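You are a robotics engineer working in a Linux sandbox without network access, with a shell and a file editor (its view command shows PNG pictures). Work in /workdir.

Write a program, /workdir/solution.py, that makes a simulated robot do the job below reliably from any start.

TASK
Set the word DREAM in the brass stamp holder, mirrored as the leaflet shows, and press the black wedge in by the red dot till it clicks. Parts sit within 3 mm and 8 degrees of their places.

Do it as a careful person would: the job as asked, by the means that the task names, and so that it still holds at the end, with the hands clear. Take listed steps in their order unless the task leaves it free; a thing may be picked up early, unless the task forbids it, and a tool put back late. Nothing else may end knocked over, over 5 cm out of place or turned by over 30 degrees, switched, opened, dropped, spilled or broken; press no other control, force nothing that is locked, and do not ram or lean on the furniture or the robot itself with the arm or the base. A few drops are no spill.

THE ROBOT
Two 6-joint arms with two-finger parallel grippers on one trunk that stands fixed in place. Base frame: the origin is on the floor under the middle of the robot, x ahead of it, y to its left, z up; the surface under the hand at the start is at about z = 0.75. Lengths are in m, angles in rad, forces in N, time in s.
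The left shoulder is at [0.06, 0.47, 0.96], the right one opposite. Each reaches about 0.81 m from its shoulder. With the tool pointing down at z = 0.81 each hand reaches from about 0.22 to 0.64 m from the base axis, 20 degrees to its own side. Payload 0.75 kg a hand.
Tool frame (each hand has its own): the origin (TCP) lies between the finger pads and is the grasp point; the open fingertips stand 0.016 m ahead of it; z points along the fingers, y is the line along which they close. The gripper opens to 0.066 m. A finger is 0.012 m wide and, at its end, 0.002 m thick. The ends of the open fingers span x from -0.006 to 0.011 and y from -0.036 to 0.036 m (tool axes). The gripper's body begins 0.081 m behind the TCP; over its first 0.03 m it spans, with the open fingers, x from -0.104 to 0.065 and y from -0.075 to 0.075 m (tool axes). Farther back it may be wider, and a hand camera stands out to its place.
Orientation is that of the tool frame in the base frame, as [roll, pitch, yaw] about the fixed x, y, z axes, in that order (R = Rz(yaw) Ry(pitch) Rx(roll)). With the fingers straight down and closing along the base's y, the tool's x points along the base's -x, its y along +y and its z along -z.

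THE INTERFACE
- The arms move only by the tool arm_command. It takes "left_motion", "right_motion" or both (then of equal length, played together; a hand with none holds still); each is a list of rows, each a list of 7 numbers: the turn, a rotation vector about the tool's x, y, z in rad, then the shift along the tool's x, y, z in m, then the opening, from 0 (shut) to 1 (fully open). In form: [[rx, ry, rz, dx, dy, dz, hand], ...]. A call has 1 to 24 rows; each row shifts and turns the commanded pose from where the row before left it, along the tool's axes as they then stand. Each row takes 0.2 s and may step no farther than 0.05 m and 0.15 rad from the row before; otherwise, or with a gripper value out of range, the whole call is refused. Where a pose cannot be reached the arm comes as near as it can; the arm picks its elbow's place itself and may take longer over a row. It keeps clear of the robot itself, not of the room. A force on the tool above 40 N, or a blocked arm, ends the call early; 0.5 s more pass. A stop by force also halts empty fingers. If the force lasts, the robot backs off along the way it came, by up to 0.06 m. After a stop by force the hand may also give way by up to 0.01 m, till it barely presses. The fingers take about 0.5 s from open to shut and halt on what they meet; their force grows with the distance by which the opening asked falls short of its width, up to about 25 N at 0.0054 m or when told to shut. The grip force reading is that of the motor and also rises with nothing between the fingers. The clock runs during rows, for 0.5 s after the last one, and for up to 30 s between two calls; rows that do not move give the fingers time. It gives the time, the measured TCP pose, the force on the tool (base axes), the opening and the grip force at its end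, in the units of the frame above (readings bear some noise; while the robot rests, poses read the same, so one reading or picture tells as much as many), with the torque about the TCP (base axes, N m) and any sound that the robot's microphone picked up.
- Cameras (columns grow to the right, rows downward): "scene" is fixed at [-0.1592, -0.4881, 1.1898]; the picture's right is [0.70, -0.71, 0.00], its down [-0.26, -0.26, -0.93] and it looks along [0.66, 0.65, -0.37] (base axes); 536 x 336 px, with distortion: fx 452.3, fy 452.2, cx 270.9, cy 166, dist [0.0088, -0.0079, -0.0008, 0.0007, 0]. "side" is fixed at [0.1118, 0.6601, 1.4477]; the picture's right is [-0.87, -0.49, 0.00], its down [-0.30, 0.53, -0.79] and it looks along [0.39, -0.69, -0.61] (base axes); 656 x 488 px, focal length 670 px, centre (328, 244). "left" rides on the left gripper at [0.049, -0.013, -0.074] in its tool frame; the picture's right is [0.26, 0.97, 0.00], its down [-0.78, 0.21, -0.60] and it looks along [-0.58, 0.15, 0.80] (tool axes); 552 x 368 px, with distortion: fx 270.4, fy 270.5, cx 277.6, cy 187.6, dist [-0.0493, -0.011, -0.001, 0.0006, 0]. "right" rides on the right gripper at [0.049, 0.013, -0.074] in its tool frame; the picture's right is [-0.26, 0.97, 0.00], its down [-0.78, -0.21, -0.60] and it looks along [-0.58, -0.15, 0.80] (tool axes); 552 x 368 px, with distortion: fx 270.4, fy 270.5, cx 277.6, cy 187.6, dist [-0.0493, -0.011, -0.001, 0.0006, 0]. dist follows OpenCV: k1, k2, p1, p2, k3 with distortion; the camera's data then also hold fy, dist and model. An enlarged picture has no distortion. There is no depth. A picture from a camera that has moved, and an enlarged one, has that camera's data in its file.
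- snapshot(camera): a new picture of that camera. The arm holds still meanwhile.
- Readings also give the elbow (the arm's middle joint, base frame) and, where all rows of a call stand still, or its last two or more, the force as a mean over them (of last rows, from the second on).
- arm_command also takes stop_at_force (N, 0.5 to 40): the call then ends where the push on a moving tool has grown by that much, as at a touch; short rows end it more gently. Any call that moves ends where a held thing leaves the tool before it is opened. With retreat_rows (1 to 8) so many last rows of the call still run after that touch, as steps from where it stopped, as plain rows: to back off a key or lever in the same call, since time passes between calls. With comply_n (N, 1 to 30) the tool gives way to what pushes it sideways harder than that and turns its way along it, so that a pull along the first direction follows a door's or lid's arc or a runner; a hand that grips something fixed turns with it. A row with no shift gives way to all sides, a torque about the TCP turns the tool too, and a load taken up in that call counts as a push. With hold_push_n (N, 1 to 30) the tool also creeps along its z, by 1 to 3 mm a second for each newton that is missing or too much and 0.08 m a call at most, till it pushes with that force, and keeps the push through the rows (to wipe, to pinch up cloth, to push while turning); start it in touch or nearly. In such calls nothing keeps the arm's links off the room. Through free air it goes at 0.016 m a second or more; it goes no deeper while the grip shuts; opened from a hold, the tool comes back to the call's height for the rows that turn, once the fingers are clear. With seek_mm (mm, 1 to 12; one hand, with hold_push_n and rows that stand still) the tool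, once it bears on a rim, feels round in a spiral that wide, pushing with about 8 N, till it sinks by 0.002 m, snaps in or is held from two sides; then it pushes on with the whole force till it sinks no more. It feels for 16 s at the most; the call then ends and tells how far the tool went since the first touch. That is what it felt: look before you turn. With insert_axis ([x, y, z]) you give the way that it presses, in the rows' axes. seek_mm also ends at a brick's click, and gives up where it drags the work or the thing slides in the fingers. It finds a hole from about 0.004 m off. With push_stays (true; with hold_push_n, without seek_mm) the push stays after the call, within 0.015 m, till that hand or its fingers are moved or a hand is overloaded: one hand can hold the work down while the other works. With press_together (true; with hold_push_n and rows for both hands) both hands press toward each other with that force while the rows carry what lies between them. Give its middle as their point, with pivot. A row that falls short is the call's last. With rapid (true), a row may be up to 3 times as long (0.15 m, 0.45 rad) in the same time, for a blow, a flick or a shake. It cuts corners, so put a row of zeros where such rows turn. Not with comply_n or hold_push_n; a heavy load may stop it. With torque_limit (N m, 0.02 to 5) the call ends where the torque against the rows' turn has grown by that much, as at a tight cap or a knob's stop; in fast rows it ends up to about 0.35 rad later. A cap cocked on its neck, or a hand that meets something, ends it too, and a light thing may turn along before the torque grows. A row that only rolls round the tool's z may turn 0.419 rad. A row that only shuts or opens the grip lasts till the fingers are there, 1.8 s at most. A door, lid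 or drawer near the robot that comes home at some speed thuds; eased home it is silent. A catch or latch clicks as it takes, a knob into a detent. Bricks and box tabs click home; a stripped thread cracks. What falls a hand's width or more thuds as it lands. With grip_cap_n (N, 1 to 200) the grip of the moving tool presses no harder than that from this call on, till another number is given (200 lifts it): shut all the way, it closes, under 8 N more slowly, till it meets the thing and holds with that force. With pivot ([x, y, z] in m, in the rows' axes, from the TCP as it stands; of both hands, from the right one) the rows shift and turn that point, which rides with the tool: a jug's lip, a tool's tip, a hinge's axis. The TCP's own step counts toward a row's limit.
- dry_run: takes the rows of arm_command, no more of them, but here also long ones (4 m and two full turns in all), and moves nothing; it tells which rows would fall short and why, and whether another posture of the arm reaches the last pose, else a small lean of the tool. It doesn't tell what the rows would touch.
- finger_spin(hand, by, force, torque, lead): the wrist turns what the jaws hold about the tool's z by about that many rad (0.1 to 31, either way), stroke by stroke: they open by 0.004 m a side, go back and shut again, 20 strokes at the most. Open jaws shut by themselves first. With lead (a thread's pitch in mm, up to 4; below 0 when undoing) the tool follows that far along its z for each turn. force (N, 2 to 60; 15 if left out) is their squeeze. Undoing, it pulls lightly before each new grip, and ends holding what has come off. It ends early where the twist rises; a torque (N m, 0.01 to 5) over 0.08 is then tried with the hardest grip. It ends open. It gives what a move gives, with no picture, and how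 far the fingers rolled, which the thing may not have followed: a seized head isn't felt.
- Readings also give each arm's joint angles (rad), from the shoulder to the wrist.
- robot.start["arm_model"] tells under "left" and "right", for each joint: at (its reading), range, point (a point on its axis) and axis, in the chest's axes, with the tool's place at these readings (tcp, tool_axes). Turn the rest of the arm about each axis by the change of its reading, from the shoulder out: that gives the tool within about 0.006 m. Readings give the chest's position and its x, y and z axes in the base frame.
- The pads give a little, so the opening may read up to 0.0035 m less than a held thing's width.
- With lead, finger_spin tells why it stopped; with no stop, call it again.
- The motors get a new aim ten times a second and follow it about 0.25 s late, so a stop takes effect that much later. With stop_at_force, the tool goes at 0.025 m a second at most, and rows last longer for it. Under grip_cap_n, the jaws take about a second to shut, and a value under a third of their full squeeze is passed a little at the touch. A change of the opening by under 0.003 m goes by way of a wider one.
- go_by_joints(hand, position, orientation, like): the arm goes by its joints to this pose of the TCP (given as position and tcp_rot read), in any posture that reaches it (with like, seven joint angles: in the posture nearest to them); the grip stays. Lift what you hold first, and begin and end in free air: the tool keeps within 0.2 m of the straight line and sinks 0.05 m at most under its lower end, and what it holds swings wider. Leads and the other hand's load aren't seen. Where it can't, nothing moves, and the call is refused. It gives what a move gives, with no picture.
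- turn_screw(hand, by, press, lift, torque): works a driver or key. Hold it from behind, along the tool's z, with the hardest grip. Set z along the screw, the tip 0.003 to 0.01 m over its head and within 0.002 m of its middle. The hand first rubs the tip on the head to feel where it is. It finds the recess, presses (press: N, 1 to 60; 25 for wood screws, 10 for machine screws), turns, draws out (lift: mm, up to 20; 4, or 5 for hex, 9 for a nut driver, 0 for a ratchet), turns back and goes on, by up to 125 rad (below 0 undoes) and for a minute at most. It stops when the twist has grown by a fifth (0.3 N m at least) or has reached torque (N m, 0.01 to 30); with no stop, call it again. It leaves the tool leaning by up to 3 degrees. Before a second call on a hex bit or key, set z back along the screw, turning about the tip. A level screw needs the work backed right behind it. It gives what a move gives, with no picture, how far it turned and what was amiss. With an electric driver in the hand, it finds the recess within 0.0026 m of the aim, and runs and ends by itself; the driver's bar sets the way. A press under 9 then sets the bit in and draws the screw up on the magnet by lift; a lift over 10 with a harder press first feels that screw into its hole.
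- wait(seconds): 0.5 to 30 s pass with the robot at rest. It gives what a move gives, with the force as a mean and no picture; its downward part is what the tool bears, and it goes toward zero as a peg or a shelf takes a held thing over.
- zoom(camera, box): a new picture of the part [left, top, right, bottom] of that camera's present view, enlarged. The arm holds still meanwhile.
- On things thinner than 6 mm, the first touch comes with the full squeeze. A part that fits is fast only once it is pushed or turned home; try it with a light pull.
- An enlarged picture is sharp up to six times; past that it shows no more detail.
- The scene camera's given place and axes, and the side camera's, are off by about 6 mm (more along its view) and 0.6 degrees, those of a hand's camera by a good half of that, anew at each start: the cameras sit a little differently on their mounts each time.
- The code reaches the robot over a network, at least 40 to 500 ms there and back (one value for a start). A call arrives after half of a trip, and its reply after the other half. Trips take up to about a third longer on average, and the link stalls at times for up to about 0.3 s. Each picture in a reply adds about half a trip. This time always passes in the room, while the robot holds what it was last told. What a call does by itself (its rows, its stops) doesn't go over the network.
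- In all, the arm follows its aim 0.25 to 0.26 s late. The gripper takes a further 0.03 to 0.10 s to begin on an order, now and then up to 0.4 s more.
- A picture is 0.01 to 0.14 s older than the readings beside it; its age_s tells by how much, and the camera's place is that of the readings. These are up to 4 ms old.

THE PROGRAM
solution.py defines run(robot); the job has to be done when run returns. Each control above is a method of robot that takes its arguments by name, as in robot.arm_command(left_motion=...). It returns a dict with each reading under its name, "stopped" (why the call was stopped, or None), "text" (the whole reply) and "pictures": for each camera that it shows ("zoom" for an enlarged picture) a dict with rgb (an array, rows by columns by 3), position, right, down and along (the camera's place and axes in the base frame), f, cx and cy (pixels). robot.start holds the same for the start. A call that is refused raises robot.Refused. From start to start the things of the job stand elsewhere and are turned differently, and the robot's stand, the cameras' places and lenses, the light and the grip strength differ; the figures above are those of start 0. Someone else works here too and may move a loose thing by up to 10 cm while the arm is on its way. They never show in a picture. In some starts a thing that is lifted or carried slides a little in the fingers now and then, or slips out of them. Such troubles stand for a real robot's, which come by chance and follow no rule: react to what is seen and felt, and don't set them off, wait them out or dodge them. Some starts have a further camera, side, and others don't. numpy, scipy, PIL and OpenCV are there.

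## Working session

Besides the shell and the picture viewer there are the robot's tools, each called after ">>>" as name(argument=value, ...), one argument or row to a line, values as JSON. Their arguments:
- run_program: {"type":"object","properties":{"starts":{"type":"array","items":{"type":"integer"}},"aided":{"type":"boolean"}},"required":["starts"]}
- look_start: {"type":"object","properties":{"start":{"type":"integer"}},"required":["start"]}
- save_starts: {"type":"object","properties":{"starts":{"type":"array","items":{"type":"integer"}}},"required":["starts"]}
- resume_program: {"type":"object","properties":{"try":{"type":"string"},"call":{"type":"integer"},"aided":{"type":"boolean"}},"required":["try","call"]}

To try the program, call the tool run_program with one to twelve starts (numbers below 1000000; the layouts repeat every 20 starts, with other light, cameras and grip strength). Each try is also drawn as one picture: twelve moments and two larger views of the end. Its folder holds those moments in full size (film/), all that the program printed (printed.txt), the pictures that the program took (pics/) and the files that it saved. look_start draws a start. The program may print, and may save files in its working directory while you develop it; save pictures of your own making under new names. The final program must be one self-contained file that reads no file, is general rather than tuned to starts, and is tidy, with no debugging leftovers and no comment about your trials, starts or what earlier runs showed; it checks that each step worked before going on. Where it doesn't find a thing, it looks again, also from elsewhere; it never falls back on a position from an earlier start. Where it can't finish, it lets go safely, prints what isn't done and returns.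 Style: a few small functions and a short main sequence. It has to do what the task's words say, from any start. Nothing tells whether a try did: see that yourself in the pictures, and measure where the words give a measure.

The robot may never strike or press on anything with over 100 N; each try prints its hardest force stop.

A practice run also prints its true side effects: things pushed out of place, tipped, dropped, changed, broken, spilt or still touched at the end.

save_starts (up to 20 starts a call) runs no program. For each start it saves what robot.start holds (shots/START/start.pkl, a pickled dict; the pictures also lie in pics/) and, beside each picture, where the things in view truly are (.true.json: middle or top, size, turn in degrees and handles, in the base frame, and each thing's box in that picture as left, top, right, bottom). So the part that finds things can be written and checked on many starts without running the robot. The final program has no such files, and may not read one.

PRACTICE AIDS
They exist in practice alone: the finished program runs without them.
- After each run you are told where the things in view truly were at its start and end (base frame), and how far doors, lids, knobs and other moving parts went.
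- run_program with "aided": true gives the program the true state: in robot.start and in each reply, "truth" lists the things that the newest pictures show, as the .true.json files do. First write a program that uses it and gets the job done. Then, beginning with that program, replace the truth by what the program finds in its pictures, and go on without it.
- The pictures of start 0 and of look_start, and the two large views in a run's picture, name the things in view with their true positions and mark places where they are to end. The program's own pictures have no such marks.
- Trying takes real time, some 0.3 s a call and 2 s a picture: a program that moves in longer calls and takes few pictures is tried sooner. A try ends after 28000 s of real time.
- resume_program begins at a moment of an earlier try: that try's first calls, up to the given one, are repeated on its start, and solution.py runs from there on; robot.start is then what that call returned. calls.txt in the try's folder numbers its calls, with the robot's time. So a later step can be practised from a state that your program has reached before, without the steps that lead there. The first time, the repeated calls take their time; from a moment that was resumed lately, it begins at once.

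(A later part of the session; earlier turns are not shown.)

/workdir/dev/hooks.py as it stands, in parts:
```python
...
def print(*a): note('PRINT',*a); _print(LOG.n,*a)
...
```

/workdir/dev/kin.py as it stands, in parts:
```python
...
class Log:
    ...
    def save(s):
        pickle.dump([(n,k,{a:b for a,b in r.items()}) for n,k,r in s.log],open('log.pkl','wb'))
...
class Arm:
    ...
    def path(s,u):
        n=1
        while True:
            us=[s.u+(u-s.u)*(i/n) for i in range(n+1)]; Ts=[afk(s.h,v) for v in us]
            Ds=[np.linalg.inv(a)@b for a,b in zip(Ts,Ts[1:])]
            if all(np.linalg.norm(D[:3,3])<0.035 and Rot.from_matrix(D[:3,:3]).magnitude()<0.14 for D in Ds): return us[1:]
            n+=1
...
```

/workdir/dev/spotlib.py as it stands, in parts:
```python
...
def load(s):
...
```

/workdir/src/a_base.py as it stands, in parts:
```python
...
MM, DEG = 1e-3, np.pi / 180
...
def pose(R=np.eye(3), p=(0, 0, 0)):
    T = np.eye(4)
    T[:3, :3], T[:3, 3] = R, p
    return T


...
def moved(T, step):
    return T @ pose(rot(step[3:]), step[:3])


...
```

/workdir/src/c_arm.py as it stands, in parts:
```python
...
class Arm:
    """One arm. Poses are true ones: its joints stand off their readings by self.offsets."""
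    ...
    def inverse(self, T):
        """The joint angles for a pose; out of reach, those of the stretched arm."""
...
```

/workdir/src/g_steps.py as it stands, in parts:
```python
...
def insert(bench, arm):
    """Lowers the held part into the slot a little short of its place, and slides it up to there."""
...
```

```bash
cd /workdir && cat src/e_survey.py src/f_plan.py
```

```text
# ---------------------------------------------------------------- finding things

HALF_TURNS = [pose(rot(np.pi * axis)) for axis in (0 * X, Z, X, Y)]
STANCES = [rot(np.pi / 2 * axis) for axis in (0 * X, X, Y, -X, -Y, 2 * X)]
TABLE_GRID = np.stack(np.meshgrid(np.arange(.19, .8, .0015), np.arange(-.5, .48, .0015), TABLE + .018), -1)[:, :, 0]
LOOKOUT_SPINS = 0, -.9, .9, -1.9, 1.9

# Colours in the light and in the shade, as the logarithms of red and of blue over green.
PAINTS = {"D": [(.4, .14), (.48, -.15)], "R": [(.1, -.6), (.22, -1)], "E": [(-.42, -.35), (-.08, -.47)],
          "A": [(-.35, .29), (-.07, .01)], "M": [(.14, .36), (.29, .05)], "P": [(.38, -.36), (.45, -.52)],
          "F": [(-.7, -.03), (-.5, -.07)], "K": [(.68, -.04), (.84, -.06)], "wedge": [(-.03, .02), (.17, -.2)],
          "face": [(0, -.04), (.15, -.2)]}


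def tints(colours):
    return np.log((colours[..., ::2] + 8) / (colours[..., 1:2] + 8))


def find_border(arm, view, pairs, xs, ys, yaws):
    """The pose on the table at which the first point of each pair looks bluest beside the second."""
    blueness = np.where(view.covered(arm.fingers()), np.float32("nan"), np.diff(tints(view.image))[..., 0])
    places, found = np.array(list(product(xs, ys, [TABLE]))), []
    for yaw in yaws:
        uv = view.pixels(MM * np.reshape(pairs, (-1, 3)) @ rot(yaw * Z).T + places[:, None]).astype(np.float32)
        seen = cv2.remap(blueness, uv[..., 0], uv[..., 1], cv2.INTER_NEAREST, borderValue=np.nan)
        scores = np.nansum(np.clip(seen[:, ::2] - seen[:, 1::2], -.3, .3), 1)
        found.append((scores.max(), pose(rot(yaw * Z), places[scores.argmax()])))
    return max(found, key=lambda f: f[0])


def find_holder(bench, arm, view):
    """Finds the grey board, then the holder at its middle."""
    pairs = [[(x, s * 80, 8), (x, s * 120, 0)] for x in range(-200, 201, 40) for s in (-1, 1)]
    pairs += [[(s * 210, y, 8), (s * 250, y, 0)] for y in range(-75, 76, 30) for s in (-1, 1)]
    pairs += [[(1.7 * x, s * 55, 8), (x, s * 10, 25)] for x in range(-48, 49, 12) for s in (-1, 1)]
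    yaws = np.arange(-125, -54, 5) * DEG
    _, T = find_border(arm, view, pairs, np.arange(.3, .75, .01), np.arange(-.35, .35, .01), yaws)
    T = raised(T, RIM - TABLE)
    guesses = [moved(T, np.r_[0, 0, dz, 0, 0, turn * DEG]) for dz in (-.02, 0, .02) for turn in (-7, 0, 7)]
    fit = fit_shape(arm.zoom(T[:3, 3], .08), SHAPES["holder"], guesses, arm.fingers(), .03, 2 * LOOSE)
    if fit.quality > FAIR_FIT:
        if "holder" not in bench.poses:
            bench.state[12:] = *fit.T[:2, 3], np.arctan2(fit.T[1, 0], fit.T[0, 0])
        bench.learn(arm, "holder", fit.T)
    return fit.quality > FAIR_FIT


def find_leaflet(bench, arm, view):
    """Finds the leaflet by its lower border, and keeps the pose from the clearest view."""
    pairs = [[(x, -92, 7), (x, -104, 0)] for x in range(-200, 201, 20)]
    pairs += [[(s * 203, -96 + .53 * z, z), (s * 218, -96 + .53 * z, z)] for z in range(10, 90, 10) for s in (-1, 1)]
    yaws = np.arange(-114, -65, 2) * DEG
    score, T = find_border(arm, view, pairs, np.arange(.62, .95, .005), np.arange(-.35, .35, .008), yaws)
    if score > bench.leaflet_score:
        bench.leaflet_score, bench.poses["leaflet"] = score, T


def grounded(bench, view, name, T):
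    """Slides a part along the line of sight to where it rests."""
    sight = T[:3, 3] - view.T[:3, 3]
    return bench.resting(name, pose(p=sight * (bench.resting(name, T)[2, 3] - T[2, 3]) / sight[2]) @ T)


def paint_error(view, name, T, hiders):
    """How far the colours of a part's body and face are from those that it should have."""
    across = np.linspace(-.024, .024, 56) * view.f / norm(T[:3, 3] - view.T[:3, 3])
    uv = view.pixels(T[:3, 3]) + np.array(list(product(across, across)))
    solid = np.where(view.inside(uv), cast(view, uv, np.array([*apply(T, SHAPES[name].solids), *hiders]))[1], -1)
    colours = view.colours(uv[None])[0]
    patches = zip((name, "wedge" if name == "wedge" else "face"), (colours[solid == 0], colours[solid == 1]))
    if name == "wedge" and colours[solid == 0].sum() > .75 * np.percentile(colours.sum(1), 80) * np.sum(solid == 0):
        return 1
    return sum(norm(np.linspace(*PAINTS[paint], 9) - np.median(tints(patch), 0), axis=1).min() ** 2
               for paint, patch in patches if len(patch) > 3)


def identify(bench, arm, point, hiders):
    """The name and the pose of the part near a point, told by its edges, letter and colour, or None."""
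    view = arm.zoom(point, .04)
    edge_maps(view)[:, view.covered(hiders)[::2, ::2]] = 0

    def placed(name, shape):
        turns = [rot(yaw * Z) @ R for yaw in np.arange(12) * np.pi / 12 for R in STANCES[:3 + 3 * (name == "wedge")]]
        guesses = [grounded(bench, view, name, pose(R, point)) for R in turns]
        return grounded(bench, view, name, fit_shape(view, shape, guesses, hiders, .02, LOOSE).T)

    block, fits = placed("D", PLAIN_BLOCK), []
    letters = sorted(PARTS[:-1], key=lambda name: paint_error(view, name, block, hiders))[:4]
    for name, T in [("wedge", placed("wedge", SHAPES["wedge"])), *product(letters, block @ np.array(HALF_TURNS))]:
        fit = refine(view, SHAPES[name], T, hiders, T, LOOSE)
        fits.append((fit.score - 400 * paint_error(view, name, fit.T, hiders), name, fit))
    score, name, fit = max(fits, key=lambda f: f[0])
    whole = view.inside(view.pixels(apply(fit.T, OUTLINES[name]))).all()
    return (name, fit.T) if whole and score > 25 and fit.quality > .55 else (None, None)


def notice_parts(bench, arm, view):
    """Looks closer wherever the picture shows something small that is none of the known things."""
    above = np.log(view.colours(view.pixels(TABLE_GRID)) + 10)
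    strength = cv2.blur(sum(cv2.cornerMinEigenVal(channel, 11) for channel in cv2.split(above)), (9, 9))
    peaks = (strength == cv2.dilate(strength, np.ones((15, 15)))) & (strength > .01)
    ring = np.array([rot(k * np.pi / 4 * Z) @ X for k in range(8)])
    for point in TABLE_GRID[peaks][np.argsort(-strength[peaks])]:
        wide, close = view.pixels(point + .016 * ring), view.pixels(point + .007 * ring)
        covered = (cast(view, wide, arm.fingers())[1] >= 0).any() or (cast(view, close, bench.solids())[1] >= 0).any()
        if view.inside(wide).all() and not covered:
            name, T = identify(bench, arm, point, bench.hiders(arm, None, point))
            if name and name not in bench.done:
                bench.learn(arm, name, T)


def lookout(arm, spin, height=1.05):
    q = arm.inverse(pose(leaning(0, 0), (.39, np.sign(arm.shoulder[1]) * .15, height)))
    return np.r_[q[:5], spin]


def calibrate(bench, arm):
    """Finds the holder and the leaflet, and learns the arm's offsets from several views of the holder."""
    bench.take_turn(arm)
    for spin in LOOKOUT_SPINS:
        bench.travel(arm, lookout(arm, spin))
        if spin == 0:
            arm.find_fingers()
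        view = arm.wide_view()
        if find_holder(bench, arm, view):
            break
    else:
        raise Failed("the holder is not in sight")
    view.T, bench.leaflet_score = arm.camera(), 0
    find_leaflet(bench, arm, view)
    for turn, lean in (180, -25), (40, 35), (-40, 35):
        middle = bench.poses["holder"][:3, 3]
        R = leaning(np.arctan2(*(middle - arm.shoulder)[1::-1]) + turn * DEG, lean * DEG)
        views = [pose(R, middle - R @ (-.08 * far, 0, far)) for far in (.13, .17, .21, .25)]
        for T in [T for T in views if arm.strain(T) < np.inf][:1]:
            bench.travel(arm, arm.inverse(T))
            fit = bench.look(arm, "holder", .025, 1.5 * LOOSE)
            if fit.quality > FAIR_FIT:
                bench.learn(arm, "holder", fit.T)
    bench.leaflet_score = 0


def survey(bench, height=1.05):
    """Looks over the table with one arm after the other, until all parts are known."""
    for arm in bench.arms:
        for spin in LOOKOUT_SPINS:
            if all(name in bench.poses for name in PARTS):
                return
            bench.take_turn(arm)
            arm.gap = FULL_GAP
            bench.travel(arm, lookout(arm, spin, height))
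            view = arm.wide_view()
            if abs(spin) < 1:
                find_leaflet(bench, arm, view)
            notice_parts(bench, arm, view)


# ---------------------------------------------------------------- planning grips
# A grip is the tool's pose in a part's frame. A part goes into the holder with the fingers across
# the slot. Where it can't be taken that way, it is first set down in a better pose.

Move = namedtuple("Move", "cost arm start grip goal")
FINGER_ROOM = 12 * MM
SEATING_LEANS = np.arange(15, 41, 5)


def grips(name):
    """The grips with which a part can be seated, followed by those that serve to turn it."""
    ways = [(180, lean, (0, 0, 6) if name == "wedge" else (-2.5, 0, 8)) for lean in SEATING_LEANS]
    ways += [(heading, lean, (0, 0, 6 if name == "wedge" or abs(lean) <= 50 else 0))
             for heading in range(0, 360, 90) for lean in (-35, 35, *range(-180, 180, 10))]
    return [pose(leaning(heading * DEG, lean * DEG), MM * np.array(tip)) @ pose(p=-TIP) for heading, lean, tip in ways]


def grip_width(name, grip):
    return SIZES[name] @ abs(grip[:3, 1])


def hovering(T):
    return raised(T @ pose(p=-.03 * Z), .035)


def seat(name, holder, along=0., height=-SLOT_DEPTH):
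    """A part's pose with its foot at some height over the rim, and some way along from its place."""
    return holder @ pose(p=(STEPS[name] + along, 0, height + SIZES[name][2] / 2))


def grip_costs(arms, name, T, choices, obstacles):
    """What each arm and grip that can take a part at pose T costs in strain, lean and lack of room."""
    costs = {}
    for k, grip in enumerate(choices):
        tool = T @ grip
        if tool[2, 2] > -.6 or abs(tool[2, 1]) > .3:
            continue
        strains = {arm: arm.strain(tool) + arm.strain(hovering(tool)) for arm in arms}
        if min(strains.values()) < np.inf:
            hand = hand_solids(grip_width(name, grip) + FINGER_ROOM)
            room = clearance(np.concatenate([apply(tool, hand), apply(hovering(tool), hand)]), obstacles)
            cost = np.sum((1 - room / (16 * MM)).clip(0) ** 3) * 2 + .4 * (1 - tool[2, 2] ** 2)
            if room.min() > 0:
                costs.update({(arm, k): cost + .15 * strain for arm, strain in strains.items() if strain < np.inf})
    return costs


def free_spots(bench, name):
    """The roomiest spot in each of four strips of the table in front of the board."""
    others = bench.solids(name)
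    room = lambda spot: min(clearance(box(1, 1, 0, 30)[None] + spot, others).min(), .09) - .05 * abs(spot[0] - .33)
    xs = np.arange(.27, bench.poses["holder"][0, 3] - .135, .015)
    strips = [map(np.array, product(xs, np.arange(y, y + .09, .015), [TABLE])) for y in (-.24, -.14, -.04, .06)]
    return [spot for spot in (max(strip, key=room) for strip in strips) if room(spot) > .035]


def resting_poses(bench, name, stances):
    turns = [rot(yaw * Z) @ R for yaw in np.arange(0, 360, 20) * DEG for R in stances]
    return [bench.resting(name, pose(R, spot)) for spot in free_spots(bench, name) for R in turns]


def plan(bench, name, aside=False):
    """The first move on the cheapest way into the holder. Its goal is None if it seats the part."""
    T, choices, obstacles = bench.poses[name], grips(name), bench.obstacles(name)
    starts = [(start, grip_costs(bench.arms, name, start, choices, obstacles))
              for start in ([T, T @ HALF_TURNS[1]] if name == "wedge" else [T])]
    seating = grip_costs([bench.right], name, seat(name, bench.poses["holder"], height=0),
                         choices[:len(SEATING_LEANS)], bench.obstacles(name, *bench.done))
    onward = {key: (cost, None) for key, cost in seating.items()}

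    def best_move():
        moves = [Move(cost + onward[arm, k][0], arm, start, choices[k], onward[arm, k][1])
                 for start, costs in starts for (arm, k), cost in costs.items() if (arm, k) in onward]
        moves = [move for move in moves if move.goal is not None or not aside]
        return min(moves, key=lambda move: move.cost, default=Move(np.inf, *[None] * 4))

    if best_move().cost > 1.5:
        stops = [(stop, grip_costs(bench.arms, name, stop, choices, obstacles))
                 for stop in resting_poses(bench, name, STANCES[:1] if T[2, 2] > .9 else STANCES[:5])]
        for stop, costs in 3 * stops:
            rest = 1 + min((costs[key] + onward[key][0] for key in costs.keys() & onward.keys()), default=np.inf)
            for key, cost in costs.items():
                if cost + rest < onward.get(key, [np.inf])[0]:
                    onward[key] = cost + rest, stop
    if best_move().cost == np.inf:
        raise Failed(f"no way to take {name}")
    return best_move()


def will_be_crowded(bench, name):
    """Whether the letters that go in before a part would make it harder to take."""
    earlier = [apply(seat(other, bench.poses["holder"]), OUTLINES[other]) for other in STEPS if STEPS[other] > STEPS[name]]
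    now, later = (min(grip_costs(bench.arms, name, bench.poses[name], grips(name), obstacles).values(), default=9)
                  for obstacles in (bench.obstacles(name), np.concatenate([bench.obstacles(name), *earlier])))
    return later > now + .4
```

```bash
cd /workdir && cat src/g_steps.py dev/hooks.py dev/main.py dev/ed.py dev/mk.sh
```

```text
# ---------------------------------------------------------------- handling parts

def find_again(bench, arm, name):
    """Makes sure from close by that a part lies as it is thought to, and looks at what is round it."""
    expected = bench.poses.pop(name)
    found, T = identify(bench, arm, expected[:3, 3], bench.hiders(arm, name, expected[:3, 3]))
    if found != name:
        raise Failed(f"{name} is no longer where it was")
    if name == "wedge" or T[2, 2] < .9:
        T = min(T, T @ HALF_TURNS[1], key=lambda T: norm(twist(expected, T)[3:]))
    T = bench.learn(arm, name, T)
    for other in [other for other in PARTS if other in bench.poses and other not in (name, *bench.done)]:
        if norm(bench.poses[other][:3, 3] - T[:3, 3]) < .07:
            fit = bench.look(arm, other, .012, LOOSE)
            if fit.quality > .6:
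                bench.learn(arm, other, fit.T)
    notice_parts(bench, arm, arm.wide_view())
    if norm(twist(expected, T)[3:]) > 12 * DEG or norm(twist(expected, bench.poses[name])[:3]) > .025:
        raise Failed(f"{name} lies otherwise than it did")
    return T


def pick(bench, name, move):
    arm, grip, width = move.arm, move.grip, grip_width(name, move.grip)
    bench.take_turn(arm)
    bench.poses[name], arm.gap = move.start, width + 2 * FINGER_ROOM
    bench.travel(arm, arm.inverse(hovering(move.start @ grip)))
    T = find_again(bench, arm, name)
    arm.gap = width + FINGER_ROOM
    arm.move(raised(T @ grip, 18 * MM))
    for height, within in (15, 2), (0, 1.5):
        arm.settle(raised(T @ grip, height * MM), within=within * MM)
        fit = bench.look(arm, name, .008, TIGHT, T)
        if fit.quality < FAIR_FIT:
            del bench.poses[name]
            raise Failed(f"{name} is not between the fingers")
        T = fit.T
    arm.settle(T @ grip, within=1.5 * MM)
    held = inv(arm.tool()) @ T
    arm.grip(0)
    del bench.poses[name]
    arm.load = name, held
    if abs(arm.width - width) > 4 * MM:
        arm.load = None
        raise Failed(f"the fingers missed {name}")
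    arm.move(raised(arm.tool(), 18 * MM), hovering(arm.tool()))


def see_load(arm, view):
    """Finds how the part sits between the fingers now, since it may have slid or dropped."""
    name, held = arm.load
    if arm.width < grip_width(name, inv(held)) - 4 * MM:
        arm.load = None
        raise Failed(f"{name} slipped out of the fingers")
    axis = np.argmax(abs(held[1, :3]))
    held = pose(rot(np.cross(held[:3, axis], Y) * np.sign(held[1, axis])) @ held[:3, :3], held[:3, 3] * (1, 0, 1))
    across = np.arange(3) == axis
    spread = np.r_[np.where(across, .6, 3) * MM, np.where(across, 3, .6) * DEG]
    for turns in [0], range(-40, 41, 10):
        guesses = [arm.tool() @ pose(rot(turn * DEG * Y) @ held[:3, :3], held[:3, 3]) for turn in turns]
        fit = fit_shape(view, SHAPES[name], guesses, arm.fingers(), .002 + .001 * len(turns), spread)
        if fit.quality > .55:
            break
    arm.load = name, inv(arm.tool()) @ fit.T if fit.quality > FAIR_FIT else held
    return arm.tool() @ arm.load[1]


def load_view(arm):
    return arm.zoom((arm.tool() @ arm.load[1])[:3, 3], .04)


def let_go(bench, arm):
    """Opens the fingers a little and lifts the hand clear."""
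    arm.relax()
    arm.grip(min(arm.width + FINGER_ROOM, FULL_GAP))
    arm.load = None
    arm.move(raised(arm.tool(), 25 * MM), hovering(arm.tool()))


def set_down(bench, arm, goal):
    name = arm.load[0]
    bench.travel(arm, arm.inverse(hovering(goal @ inv(arm.load[1]))))
    see_load(arm, load_view(arm))
    tool = goal @ inv(arm.load[1])
    arm.move(raised(tool, 14 * MM))
    for depth in range(-5, 20, 4):
        arm.nudge(raised(tool, -depth * MM))
        if depth > 0 and arm.tool()[2, 3] - tool[2, 3] > (2.5 - depth) * MM:
            break
    T = bench.resting(name, arm.tool() @ arm.load[1])
    let_go(bench, arm)
    bench.poses[name] = T


# ---------------------------------------------------------------- seating parts

def see_slot(bench, arm, holder, reach):
    """Finds the held part and the holder in one picture, and gives the holder's pose."""
    view, name = load_view(arm), arm.load[0]
    hiders = [*bench.hiders(arm, "holder", holder[:3, 3]), *apply(see_load(arm, view), OUTLINES[name])]
    fit = fit_shape(view, SHAPES["holder"], [holder], hiders, reach, TIGHT)
    if fit.quality < FAIR_FIT:
        raise Failed("the holder is not in sight")
    return fit.T


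def insert(bench, arm):
    """Lowers the held part into the slot a little short of its place, and slides it up to there."""
    name = arm.load[0]
    short = -1 if name == "wedge" else -5
    tool = lambda along, height: seat(name, holder, along * MM, height * MM) @ inv(arm.load[1])
    foot = lambda: apply(arm.load[1], -SIZES[name][2] / 2 * Z)
    where = lambda: (apply(inv(holder) @ arm.tool(), foot()) - STEPS[name] * X) / MM
    holder = bench.poses["holder"]
    bench.travel(arm, arm.inverse(tool(-5, 45)))
    holder = bench.learn(arm, "holder", see_slot(bench, arm, holder, .012))
    arm.move(tool(-5, 26))
    for attempt in range(8):
        arm.settle(tool(-5, 26 if attempt == 0 else 5), foot(), 1.5 * MM)
        holder = see_slot(bench, arm, holder, .004)
        arm.settle(tool(short, 3), foot(), .7 * MM)
        note("above", name, where())
        arm.nudge(tool(short, -6), foot())
        note("in", name, where())
        if where()[2] < -3.5:
            break
    else:
        raise Failed(f"{name} does not go into the slot")
    for along, height in (short / 2, -10), (.5, -13), (.5, -14):
        arm.nudge(tool(along, height), foot())
        note("down", name, where())
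    holder = see_slot(bench, arm, holder, .004)
    note("seen", name, where())
    if name == "wedge":
        start = arm.aim
        for force in range(4, 41, 4):
            arm.push(-force * Z, foot(), start)
            note("push", force, where(), arm.reply["right_contact_force"], arm.clicked)
            if arm.clicked:
                break
        arm.play([start] * 2)
    let_go(bench, arm)
    bench.poses[name] = seat(name, bench.poses["holder"])
    bench.done.append(name)


def recover(bench):
    for arm in bench.arms:
        if arm.aim is None:
            arm.jump(raised(arm.tool(), .03))
        if arm.load:
            raise Failed("holding")
        if arm.tool()[2, 3] < RIM + .03:
            let_go(bench, arm)


def handle(bench, name, aside=False):
    """Takes a part into the holder, or only aside, by as many moves and new tries as it needs."""
    for _ in range(8):
        try:
            survey(bench)
            move = plan(bench, name, aside)
            note("move", name, move)
            pick(bench, name, move)
            if move.goal is None:
                return insert(bench, move.arm)
            set_down(bench, move.arm, move.goal)
            if aside:
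                return
        except Failed as trouble:
            print("Trying again:", trouble)
            recover(bench)
    raise Failed(f"{name} is not in its place")


def run(robot):
    bench = Bench(robot)
    for arm in bench.arms:
        arm.jump(arm.parking)
    for arm in bench.left, bench.right:
        calibrate(bench, arm)
    survey(bench)
    for name in STEPS:
        if name in bench.poses and will_be_crowded(bench, name):
            handle(bench, name, aside=True)
    for name in STEPS:
        handle(bench, name)
    bench.take_turn(bench.left)

# ======== practice hooks
import pickle, os, time, traceback
np.set_printoptions(suppress=True, linewidth=200)
class Log:
    def __init__(s, robot):
        s.r = robot; s.start = robot.start; s.log = []; s.n = 0; s.truth = {}; s.note(robot.start)
    def note(s, r):
        for t in r.get('truth') or []: s.truth[t['name'].split()[0]] = t
    def __getattr__(s, n):
        if n == 'Refused': return s.r.Refused
        def f(**k):
            r = getattr(s.r, n)(**k); s.n += 1; s.note(r)
            s.log.append((n, k, {a: b for a, b in r.items() if a not in ('pictures', 'text', 'truth')}))
            extra = [l for l in r['text'].split('\n') if 'sound' in l or 'click' in l or 'heard' in l or 'thud' in l]
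            if extra: print('SOUND', extra)
            return r
        return f
COL = dict(D='pink', R='yellow', E='green', A='blue', M='purple', P='orange', F='teal', K='red', wedge='locking', holder='brass')
def true_pose(R, name):
    t = R.truth[COL[name]]; c = np.array(t['centre']) + (.012 * Z if name == 'holder' else 0)
    return pose(rot(t['yaw'] * DEG * Z), c)
def fmt(x): return ' '.join('%5.1f' % v for v in np.r_[x[:3] / MM, x[3:] / DEG])
def overlay(view, shape, T, hiders, im=None):
    im = view.rgb.copy() if im is None else im
    P, D, b = visible_edges(view, shape, T, hiders, 5)
    for p, s in zip(view.pixels(P), b): cv2.circle(im, tuple(np.round(p * 16).astype(int)), 11, (0, 255, 0) if s else (0, 120, 255), -1, cv2.LINE_AA, 4)
    return im
FITS = []; LOG = None
_fit_shape = fit_shape
def fit_shape(view, shape, guesses, hiders, reach, spread):
    t = time.process_time(); fit = _fit_shape(view, shape, guesses, hiders, reach, spread)
    name = next((n for n, s in SHAPES.items() if s is shape), 'other')
    if not hasattr(view, 'n'): view.n = LOG.n; view.im = view.rgb.copy(); view.k = 0; view.png = cv2.imencode('.png', view.rgb)[1]
    overlay(view, shape, fit.T, hiders, view.im); view.k += 1
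    cv2.putText(view.im, f'{view.n} {name} q{fit.quality:.2f} s{fit.score:.0f}', (3, 15 * view.k), 0, .5, (255, 255, 0))
    os.makedirs('dbg', exist_ok=True); cv2.imwrite(f'dbg/{view.n:03d}.jpg', view.im[..., ::-1])
    note('fit',name,'q%.2f s%.0f'%(fit.quality,fit.score)) if name!='other' and len(guesses)<30 else 0
    FITS.append(dict(n=view.n, name=name, pic=dict(png=view.png, f=view.f, cx=view.centre[0] + .5, cy=view.centre[1] + .5), cam=view.T, guesses=guesses, hiders=hiders, reach=reach, spread=spread, fit=tuple(fit), t=time.process_time() - t))
    return fit
MOVES = []
_follow = Arm.follow
def follow(s, path):
    q0, sag = s.q, s.sag; _follow(s, path)
    MOVES.append(dict(n=LOG.n, side=s.side, q0=q0, want=np.array(path[-1]) - s.offsets, aim=s.aim, q=s.q, way=s.way, sag=sag, free=1))
Arm.follow = follow
_print=print; TRACE=[]
def note(*a):
    def f(x):
        if isinstance(x,Move):
            t=x.start@x.grip; return f'{x.arm.side} c{x.cost:.1f} at {x.start[:2,3].round(3)} h{np.arctan2(t[1,0],t[0,0])/DEG:.0f} l{np.arcsin(t[2,0])/DEG:.0f} -> '+('seat' if x.goal is None else str(x.goal[:2,3].round(2)))
        return str(np.round(x,1)) if isinstance(x,(np.ndarray,float)) else str(x)
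    TRACE.append(f'{LOG.n} '+' '.join(map(f,a)))
def print(*a): note('PRINT',*a); _print(LOG.n,*a)
_learn=Bench.learn
def learn(s,arm,name,T):
    r=_learn(s,arm,name,T); note('learn',arm.side[0],name,r[:3,3]/MM,'%d%+d'%stance(r),round(np.arctan2(r[1,0],r[0,0])/DEG)); return r
Bench.learn=learn
def wrap(main):
    def run(robot):
        global LOG
        LOG = Log(robot)
        try: main(LOG)
        except Exception: traceback.print_exc(limit=-4)
        finally:
            open('trace.txt','w').write('\n'.join(TRACE)+'\n'); pickle.dump(dict(log=LOG.log, fits=FITS, moves=MOVES), open('log.pkl', 'wb')); print('calls', LOG.n, 'cpu %.0f' % time.process_time())
    return run
run=wrap(run)
def sub(f,a,b):
    import glob
    p=glob.glob('/workdir/src/'+f+'*')[0]; s=open(p).read(); assert s.count(a)==1,(f,s.count(a),a); open(p,'w').write(s.replace(a,b))
def between(f,a,b,new):
    import glob
    p=glob.glob('/workdir/src/'+f+'*')[0]; s=open(p).read(); i=s.index(a); j=s.index(b,i+1) if b else len(s); open(p,'w').write(s[:i]+new+s[j:])
#!/bin/sh
cd /workdir; cat src/*.py "$@" > solution.py; python3 -m py_compile solution.py && wc -l solution.py
```

```bash
cd /workdir && grep -v "fit\|learn" runs/013_start10/trace.txt | tail -42; echo; grep -v "fit\|learn" runs/013_start13/trace.txt | tail -30; ls runs/013_start10/dbg | tail -12; ls runs/013_start10 runs/013_start10/film
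```

```text
110 move E right c1.2 at [ 0.484 -0.144] h95 l-0 -> [ 0.33 -0.24]
137 move E right c0.2 at [ 0.331 -0.239] h-180 l25 -> seat
160 above E [-3.8  1.3  4. ]
161 in E [-9.1 -0.4 -4.9]
162 down E [ -0.8  -0.5 -11.7]
163 down E [  0.4   0.  -11.6]
164 down E [ -0.7   0.1 -11.9]
165 seen E [ -0.5   0.5 -11.6]
168 move A right c0.3 at [0.457 0.039] h16 l30 -> seat
197 above A [-5.4  0.1 -1. ]
198 in A [-3.6  0.2 -6.5]
199 down A [-2.5  0.2 -9.5]
200 down A [-0.6 -0.  -9.5]
201 down A [-1.   0.8 -9.5]
202 seen A [ -0.8   0.8 -10.7]
205 move M left c1.3 at [0.533 0.143] h-100 l10 -> [0.33 0.06]
230 move M right c0.3 at [0.329 0.059] h100 l35 -> seat
262 above M [-5.7 -1.6  7.8]
263 in M [-6.2  0.1 -4.2]
264 down M [ -1.1   0.3 -10.6]
265 down M [ -0.9   0.3 -10.9]
266 down M [ -1.3   0.4 -10.9]
267 seen M [ -1.9   0.2 -11.8]
270 move wedge right c0.5 at [ 0.471 -0.095] h22 l30 -> seat
300 above wedge [-0.7  0.5  1.9]
301 in wedge [-1.8 -0.1 -3.3]
310 above wedge [-0.2 -4.2 -2.5]
311 in wedge [-0.8  0.9 -4.7]
312 down wedge [-1.5  1.5 -4.9]
313 down wedge [-1.8  1.9 -5.3]
314 down wedge [-2.4  2.4 -5.4]
315 seen wedge [-2.5  2.5 -8.3]
316 push 4 [-1.4  2.7 -8.6] [2.7, 3.1, 13.5] False
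317 push 8 [ 0.1  2.8 -8.5] [3.6, 5.3, 17.3] False
318 push 12 [ 1.1  2.7 -8.7] [0.9, 3.4, 20.2] False
319 push 16 [ 2.6  1.7 -9.3] [4.8, 8.9, 26.9] False
320 push 20 [ 2.6  1.5 -9.4] [3.5, 7.4, 27.4] False
321 push 24 [  8.9   0.9 -17.8] [5.5, 11.9, 26.5] False
322 push 28 [  9.6   0.3 -19. ] [0.4, 7.4, 22.4] False
323 push 32 [ 10.6  -2.2 -22.2] [9.0, 15.5, 30.0] False
324 push 36 [ 10.8  -2.  -22.1] [2.8, 11.0, 33.0] False
325 push 40 [ 10.8  -2.  -22. ] [3.3, 10.9, 31.8] False

206 down A [ -1.5   0.6 -12.3]
207 seen A [ -1.3   0.6 -12.4]
210 move M left c1.1 at [0.347 0.113] h-95 l0 -> [0.32 0.02]
234 move M right c0.1 at [0.314 0.021] h100 l25 -> seat
256 above M [-5.4  0.2  2.8]
257 in M [-4.3 -0.4 -7.2]
258 down M [-4.2  0.7 -7.9]
259 down M [  0.6  -0.3 -11.9]
260 down M [ -0.4   0.6 -12.3]
261 seen M [  0.1   0.5 -11.6]
264 move wedge right c0.4 at [ 0.415 -0.017] h62 l30 -> seat
287 above wedge [-1.7  0.8  3.1]
288 in wedge [-2.   1.2 -2.6]
297 above wedge [-1.5 -1.   2.1]
298 in wedge [-1.2 -0.2 -8.5]
299 down wedge [ -0.8   0.5 -10.2]
300 PRINT SOUND ['heard: snap']
300 down wedge [  1.   -0.6 -14. ]
301 down wedge [  0.5  -0.6 -14.8]
302 seen wedge [  0.6  -1.3 -14.5]
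303 push 4 [  0.7  -1.1 -14.6] [1.1, 1.9, 8.9] False
304 push 8 [  1.   -0.6 -14.7] [1.5, 4.5, 11.8] False
305 push 12 [  1.7  -0.5 -14.8] [-1.8, 3.5, 15.6] False
306 push 16 [  2.   -0.5 -14.8] [-1.7, 5.4, 16.7] False
307 push 20 [  2.3  -0.7 -14.7] [1.4, 7.2, 22.5] False
308 push 24 [  2.5  -0.6 -14.7] [5.9, 12.5, 25.6] False
309 push 28 [  2.8  -0.6 -14.7] [3.7, 11.1, 30.1] False
310 push 32 [  2.8  -0.5 -14.3] [4.9, 13.0, 33.8] False
311 PRINT SOUND ['heard: pop']
311 PRINT Trying again: the right arm was stopped: stopped in row 2 (right hand): the force on the tool passed its limit at 44 N (the readings are from after the stop); the commanded pose is now the measured one
244.jpg
252.jpg
258.jpg
267.jpg
274.jpg
276.jpg
279.jpg
284.jpg
290.jpg
296.jpg
306.jpg
315.jpg
runs/013_start10:
calls.txt
dbg
film
film.png
log.pkl
pics
printed.txt
solution.py
trace.txt

runs/013_start10/film:
00_0s.png
01_33s.png
02_65s.png
03_97s.png
04_130s.png
05_165s.png
06_225s.png
07_280s.png
08_351s.png
09_439s.png
10_551s.png
11_662s.png
```

```bash
cd /workdir && cat dev/mont.py; cat runs/013_start10/printed.txt | tail; python3 dev/mont.py /tmp/m.png 2 runs/013_start10/dbg/{284,290,296,306,315}.jpg runs/013_start13/dbg/302.jpg; ls runs/013_start13/dbg | tail
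```

```text
import sys
from PIL import Image, ImageDraw
def mont(files,out,cols=3,scale=1.0,label=True):
    ims=[Image.open(f).convert('RGB') for f in files]
    ims=[i.resize((int(i.size[0]*scale),int(i.size[1]*scale)),Image.LANCZOS) for i in ims]
    w,h=max(i.size[0] for i in ims),max(i.size[1] for i in ims)
    rows=(len(ims)+cols-1)//cols
    M=Image.new('RGB',(w*cols,h*rows))
    d=ImageDraw.Draw(M)
    for k,i in enumerate(ims):
        M.paste(i,(k%cols*w,k//cols*h))
        if label: d.text((k%cols*w+2,k//cols*h+2),files[k].split('/')[-1],fill=(255,255,0))
    M.save(out)
if __name__=='__main__':
    mont(sys.argv[4:],'/workdir/view/'+sys.argv[1],int(sys.argv[2]),float(sys.argv[3]))
331 calls 331 cpu 69
254.jpg
261.jpg
266.jpg
268.jpg
271.jpg
273.jpg
277.jpg
283.jpg
293.jpg
302.jpgTraceback (most recent call last):
  File "/workdir/dev/mont.py", line 15, in <module>
    mont(sys.argv[4:],'/workdir/view/'+sys.argv[1],int(sys.argv[2]),float(sys.argv[3]))
                                                                    ~~~~~^^^^^^^^^^^^^
ValueError: could not convert string to float: 'runs/013_start10/dbg/284.jpg'
```

```bash
cd /workdir && python3 dev/mont.py m.png 2 1 runs/013_start10/dbg/{284,296,306,315}.jpg runs/013_start13/dbg/{293,302}.jpg
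```

```text
(no output)
```

View /workdir/view/m.png

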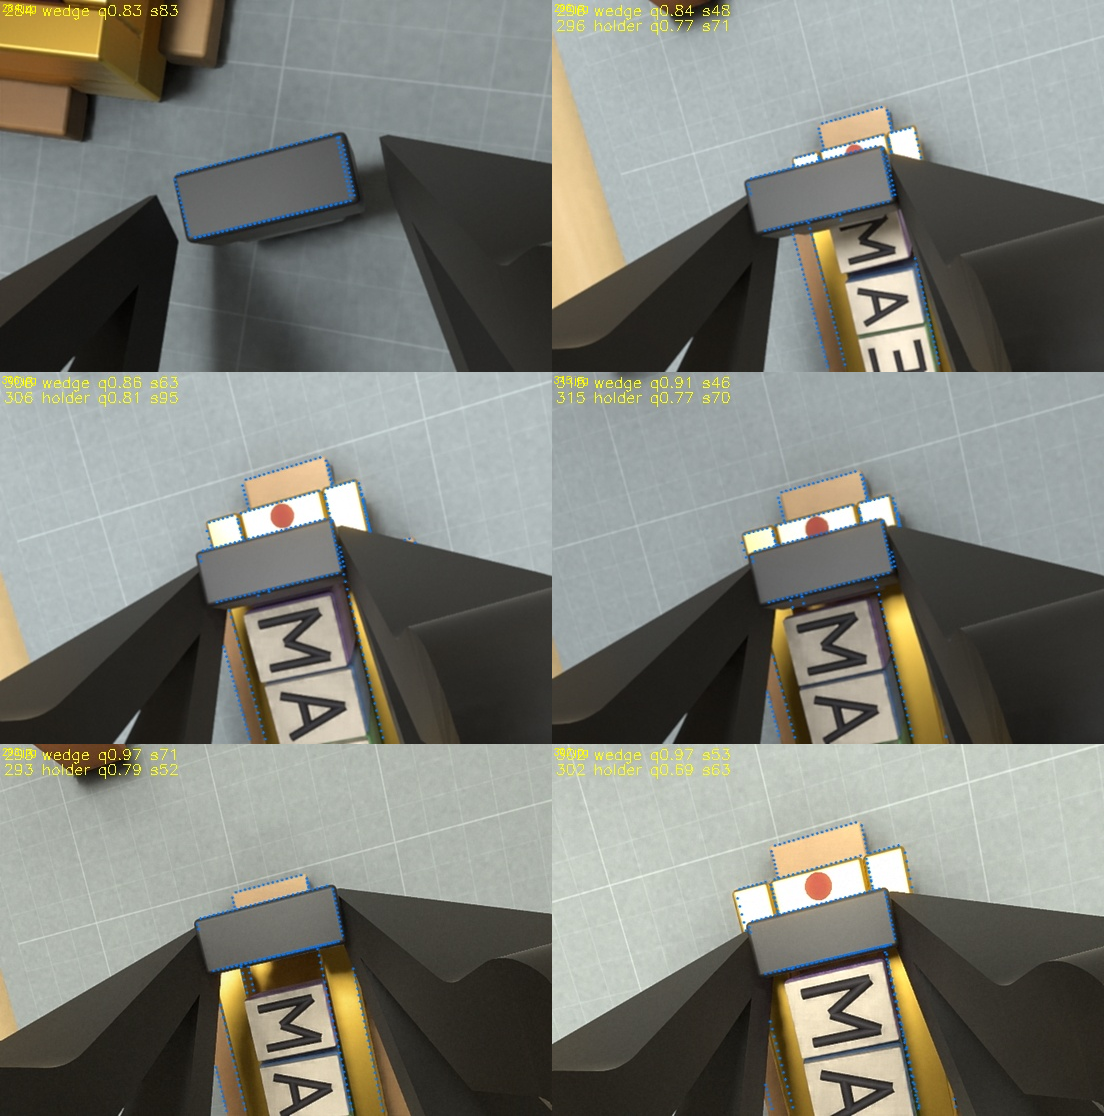

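```bash
cd /workdir && grep "learn r holder" runs/013_start10/trace.txt | tail -2; python3 - <<'E'
from PIL import Image
im=Image.open('runs/013_start10/film.png'); print(im.size)
w,h=im.size
im.crop((0,int(h*.58),w,h)).save('view/m.png')
E
```

```text
252 learn r holder [508.1  -7.8 781.8] 2+1 -90
290 learn r holder [506.7  -8.5 781.8] 2+1 -90
(1280, 1000)
```

View /workdir/view/m.png

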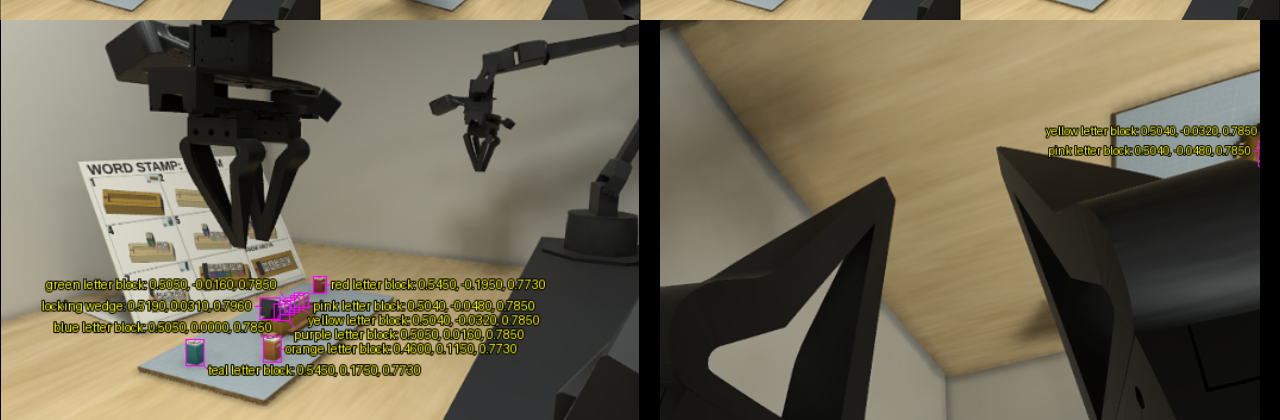

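```bash
cd /workdir && cat dev/off.py; cat > dev/t33.py <<'E'
import sys,pickle,numpy as np
sys.path.insert(0,'/workdir/dev')
exec(open('/workdir/src/a_base.py').read())
np.set_printoptions(suppress=True,linewidth=200,precision=1)
d=pickle.load(open(sys.argv[1]+'/log.pkl','rb')); a,b=int(sys.argv[2]),int(sys.argv[3])
fits={}
for f in d['fits']: fits.setdefault(f['n'],[]).append(f)
for n,(c,k,r) in enumerate(d['log'],1):
    if a<=n<=b:
        if n in fits:
            for f in fits[n]:
                T=f['fit'][2]; g=f['guesses'][0]
                e=Rotation.from_matrix(T[:3,:3]).as_euler('xyz')/DEG
                print(n,'  fit',f['name'],'q%.2f'%f['fit'][1],T[:3,3]/MM,e,'moved',(T[:3,3]-g[:3,3])/MM, 'cam',f['cam'][:3,3]/MM)
        elif 'right_position' in r and len(sys.argv)>4:
            print(n,c[:6],np.array(r['right_position'])/MM,np.array(r['right_contact_force']),r['right_finger_gap'],r.get('heard') or '')
E
python3 dev/t33.py runs/013_start10 276 316 1
```

```text
import glob,pickle,sys
exec(''.join(open(f).read() for f in sorted(glob.glob('/workdir/src/*.py'))))
_fs=fit_shape
exec(open('/workdir/dev/hooks.py').read()); fit_shape=_fs; print=_print; Bench.learn=_learn
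from vis0 import sheet
def fits(run): return pickle.load(open(f'/workdir/runs/{run}/log.pkl','rb'))['fits']
def refit(f,**k):
    v=View(dict(f['pic'],rgb=cv2.imdecode(f['pic']['png'],1)),f['cam']); a=dict(guesses=f['guesses'],hiders=f['hiders'],reach=f['reach'],spread=f['spread']); a.update(k)
    return v,fit_shape(v,SHAPES[f['name']],**a)
276   fit other q0.18 [ 425.  -100.6  771.7] [-0.   0.5 89.9] moved [14.6 15.5 -1.3] cam [ 456.2 -117.8  940.2]
276   fit wedge q0.20 [ 409.5 -133.4  771.1] [-0.2  0.4  0.2] moved [ -0.5 -17.3  -0.4] cam [ 456.2 -117.8  940.2]
277 arm_co [461.9 -97.7 799. ] [ 0.5 -0.3  1.2] 0.0397 
278 arm_co [461.  -99.  795.8] [-0.1 -0.5  1.8] 0.0397 
279   fit wedge q0.86 [472.5 -92.5 768.2] [  -0.     5.9 -158.3] moved [-0.1  0.5  2.9] cam [ 463.  -118.7  884.9]
280 arm_co [458.6 -94.7 784.1] [-0.6 -0.5  2.8] 0.0397 
281 arm_co [ 460.7 -100.   782.6] [-0.3 -1.5  1.2] 0.0397 
282 arm_co [458.5 -97.8 781.9] [-0.5 -2.7 -0.7] 0.0397 
283 arm_co [460.  -97.5 782.9] [-1.4 -1.8  0.3] 0.0397 
284   fit wedge q0.83 [472.8 -91.9 767.1] [   0.2    7.6 -158.3] moved [ 0.2  0.6 -1.1] cam [ 461.2 -116.8  871.9]
285 arm_co [460.5 -97.6 783.1] [-0.7 -2.4  1.3] 0.0267 
286 arm_co [ 444.7 -104.7  847.2] [ 2.3  2.2 -2.4] 0.0267 
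287 arm_co [503.3 -67.8 861.7] [-3.2 -1.6  0.5] 0.0267 
288 arm_co [521.7 -17.5 857.5] [-5.1 -5.1  0.3] 0.0267 
289 arm_co [502.3  20.9 843.9] [-1.6 -2.1  0.4] 0.0267 
290   fit wedge q0.85 [504.2  35.7 833.3] [ -0.7  -0.1 -89.4] moved [-0.9 -0.1  0.7] cam [524.5  30.8 939. ]
290   fit holder q0.72 [506.5  -8.1 781.6] [ -0.1   0.4 -90. ] moved [-1.2 -0.3 -0.4] cam [524.5  30.8 939. ]
291 arm_co [506.   23.4 831.5] [ 3.6  5.1 -2.3] 0.0267 
292 arm_co [503.2  22.2 830.4] [ 1.3  2.1 -1.4] 0.0267 
293 arm_co [505.   21.8 830.5] [ 2.4  1.5 -2.2] 0.0267 
294 arm_co [502.1  25.  831.2] [-0.2  0.8 -1.3] 0.0267 
295 arm_co [502.9  20.2 831. ] [ 2.3  2.1 -1.3] 0.0267 
296   fit wedge q0.84 [505.6  34.6 820.4] [ -0.2  -0.1 -90.2] moved [-1.   0.  -0.1] cam [524.9  29.4 926.4]
296   fit holder q0.77 [508.3  -7.2 781.8] [ -0.2   0.8 -90.1] moved [1.6 1.3 0. ] cam [524.9  29.4 926.4]
297 arm_co [507.8  21.6 809.7] [1.1 1.2 0.2] 0.0267 
298 arm_co [504.1  19.9 807.2] [-1.6 -1.  -0.2] 0.0267 
299 arm_co [506.7  20.4 813.3] [-1.3 -0.5 -0.3] 0.0267 
300 arm_co [505.9  19.9 808.2] [-3.6 -1.8  2.1] 0.0267 
301 arm_co [505.   21.1 803. ] [-0.6  0.1  0.9] 0.0267 
302 arm_co [508.1  29.3 826.3] [ 1.3  1.1 -0.5] 0.0267 
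303 arm_co [501.2  21.1 802.1] [-3.3 -2.8  5.8] 0.0267 
304 arm_co [508.7  25.3 813.9] [ 0.2  0.2 -2.1] 0.0267 
305 arm_co [503.6  19.1 803.5] [-1.2 -1.4  0.1] 0.0267 
306   fit wedge q0.86 [506.6  33.7 790.9] [ -0.9   0.5 -90.1] moved [-0.9  0.1 -2.1] cam [527.5  27.8 898.6]
306   fit holder q0.81 [509.   -8.  784.5] [  0.4   1.4 -89.5] moved [ 0.7 -0.9  2.7] cam [527.5  27.8 898.6]
307 arm_co [507.7  22.4 825. ] [-2.  -0.7 -0.7] 0.0267 
308 arm_co [500.4  18.8 804.3] [-1.   0.1  1. ] 0.0267 
309 arm_co [510.9  20.4 819.9] [ 1.6  3.6 -1.6] 0.0267 
310 arm_co [502.3  18.6 809. ] [-2.3 -1.7  1.8] 0.0267 
311 arm_co [506.4  19.3 806.9] [-4.6 -2.9  3.1] 0.0267 
312 arm_co [506.9  19.7 806.5] [0.3 1.2 4.4] 0.0267 
313 arm_co [507.2  20.  806.1] [0.8 1.5 4.9] 0.0267 
314 arm_co [507.6  20.4 805.9] [-3.  -3.4  8.2] 0.0267 
315   fit wedge q0.91 [510.9  35.4 790.9] [  0.    1.7 -89.3] moved [-1.   0.1 -2.8] cam [530.1  27.2 901.6]
315   fit holder q0.77 [508.8  -8.1 784.2] [ -0.1   1.9 -89.5] moved [-0.3 -0.1 -0.2] cam [530.1  27.2 901.6]
316 arm_co [507.3  19.8 805.9] [ 2.7  3.1 13.5] 0.0267 
```

```bash
cd /workdir && cat > dev/aims.py <<'E'
import sys,pickle,numpy as np,glob
exec(''.join(open(f).read() for f in sorted(glob.glob('/workdir/src/[abc]_*.py'))))
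np.set_printoptions(suppress=True,linewidth=200,precision=1)
def arm_of(side):
    a=Arm.__new__(Arm); a.side=side; a.shoulder=np.array([.06,.47 if side=='left' else -.47,.96]); return a
def aims(run,side='right'):
    d=pickle.load(open(run+'/log.pkl','rb')); A=arm_of(side); out=[]; C=None
    for n,(c,k,r) in enumerate(d['log'],1):
        rows=None
        if c=='go_by_joints' and k['hand']==side: C=pose(Rotation.from_euler('xyz',k['orientation']).as_matrix(),k['position']); rows=[]
        elif c=='arm_command' and side+'_motion' in k:
            rows=[]
            for row in k[side+'_motion']: C=moved(C,np.r_[row[3:6],row[:3]]); rows.append(A.inverse(C))
        if rows is not None:
            T=pose(Rotation.from_euler('xyz',r[side+'_tcp_rot']).as_matrix(),r[side+'_position'])
            out.append(dict(n=n,aim=A.inverse(C),q=A.inverse(T),rows=np.array(rows),T=T,F=np.array(r[side+'_contact_force']),stopped=r['stopped'],gap=r[side+'_finger_gap'],ja=r[side+'_joint angles']))
    return out
if __name__=='__main__':
    o=aims(sys.argv[1]); a,b=int(sys.argv[2]),int(sys.argv[3])
    for p,x in zip(o,o[1:]):
        if a<=x['n']<=b: print(x['n'],'%2d'%len(x['rows']),'daim',' '.join('%4.0f'%v for v in (x['aim']-p['aim'])*1e3),'| dq',' '.join('%4.0f'%v for v in (x['q']-p['q'])*1e3),'| e',' '.join('%4.0f'%v for v in (x['aim']-x['q'])*1e3))
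E
python3 dev/aims.py runs/013_start10 277 314
```

```text
277  6 daim  -14  121   39 -399 -199  408 | dq   -8  122   37 -386 -202  378 | e   -5  -15    9   -5  -11    7
278  3 daim    1    6    1   -2   -2    8 | dq    0    4    6  -20   -4   27 | e   -4  -13    5   13   -9  -12
280  6 daim   11   29  -12  -57  -20   51 | dq    5   28   -0  -60  -29   56 | e    2  -12   -6   15    0  -17
281  3 daim    0    3   -3  -24   23   24 | dq    0    4    0  -32   26   33 | e    2  -13   -9   23   -3  -25
282  3 daim    1   -1   -2    7  -15   -9 | dq    2    0   -2   30   -6  -27 | e    1  -14   -9   -0  -12   -7
283  3 daim   -0   -0   -2  -29    7   29 | dq   -0    0    1  -31   -2   30 | e    1  -15  -13    2   -2   -8
285  4 daim   -0    0   -0    0    0   -0 | dq    0    1   -3    1    4   -2 | e    0  -15  -10    0   -7   -6
286  7 daim   23 -200   81  203   82 -200 | dq   18 -181   69  187   76 -186 | e    5  -34    1   17   -1  -20
287 24 daim  -56  225 -501  390  319 1480 | dq  -45  204 -483  400  318 1457 | e   -6  -13  -17    6   -0    3
288 24 daim  -46  257 -523  395  321 1467 | dq  -47  269 -548  394  336 1470 | e   -5  -26    8    8  -15    0
289 16 daim  -42  284 -497  363  290 1343 | dq  -42  280 -487  362  278 1342 | e   -5  -21   -3    9   -4    2
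291  3 daim    1  -55  111    7  -92  -35 | dq   -0   -9   64    4  -73  -15 | e   -4  -67   44   12  -23  -18
292  2 daim    1   -1   -0    1   15   -2 | dq   -0   -1    5    5   12   -3 | e   -3  -67   39    8  -19  -17
293  2 daim    1   -2   -0   -8  -11   -0 | dq   -0   -7   13   -7  -13   -3 | e   -2  -62   26    7  -17  -14
294  2 daim   11   -2   -0   10    0    0 | dq    5   13  -27    3   14    5 | e    3  -76   53   14  -32  -19
295  3 daim  -12   -2   -0  -13    7   12 | dq   -4  -50   98   -3  -44  -12 | e   -5  -29  -45    4   19    5
297  9 daim   -3   66    4   13  -43  -28 | dq   -5   53  -32   10  -29  -18 | e   -3  -16   -9    7    6   -5
298  2 daim   -1   -0    0    6   19   -3 | dq    1   12  -20    1   31    2 | e   -5  -28   11   12   -6  -10
299  3 daim   -2  -35    0    3  -12   -1 | dq   -4  -22   28    9  -22   -4 | e   -3  -41  -17    6    4   -7
300  3 daim    1   38    1    1   -1   -6 | dq   -0   -5   27    4  -19  -13 | e   -2    2  -43    3   22    1
301  4 daim   11   12    2    2  -11   -5 | dq    3   -7   34    4  -31  -10 | e    7   21  -75    1   41    6
302  4 daim    2  -43  -12    4    7   12 | dq    4   36 -142   -4   72   24 | e    5  -58   55    8  -23   -6
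303  7 daim    0   50   12  -19   12   18 | dq    1  -16  101   -9  -31    1 | e    3    9  -33   -2   20   11
304  5 daim  -11  -44  -12    9  -20  -11 | dq   -2   31  -96   -6   28   15 | e   -6  -65   51   13  -27  -16
305  3 daim    0   35    0    4   19   -0 | dq   -5  -38  108   15  -34  -21 | e   -1    8  -56    2   26    5
307  5 daim   -2  -49   -2   -6    7  -16 | dq    0   29 -127  -12   75   11 | e   -3  -69   69    8  -41  -22
308  5 daim   -2   46   12   -1    5    8 | dq    3  -39  143   10  -71  -21 | e   -8   16  -62   -4   35    7
309  6 daim   -4  -47  -11   -2  -13  -14 | dq   -7   35 -118  -14   47   12 | e   -5  -66   44    8  -25  -18
310  4 daim    0   39   11   15   22    9 | dq    1  -17   68   22  -14   -6 | e   -6  -10  -12    2   11   -4
311  3 daim   -0    6    1  -11  -28  -20 | dq    0   -1    9  -10  -27  -18 | e   -7   -4  -20    1   10   -5
312  3 daim   -1    8    2   10   -5    8 | dq   -2  -11   26   11  -21   -5 | e   -5   15  -45   -0   26    8
313  4 daim   -0   11    2   -7   -1  -11 | dq    0    3   -4    0   -0    0 | e   -5   23  -39   -7   25   -4
314  5 daim   -0   12    2   -2    0   -4 | dq   -1   -4   11    7  -11   -3 | e   -4   39  -48  -16   37   -5
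```

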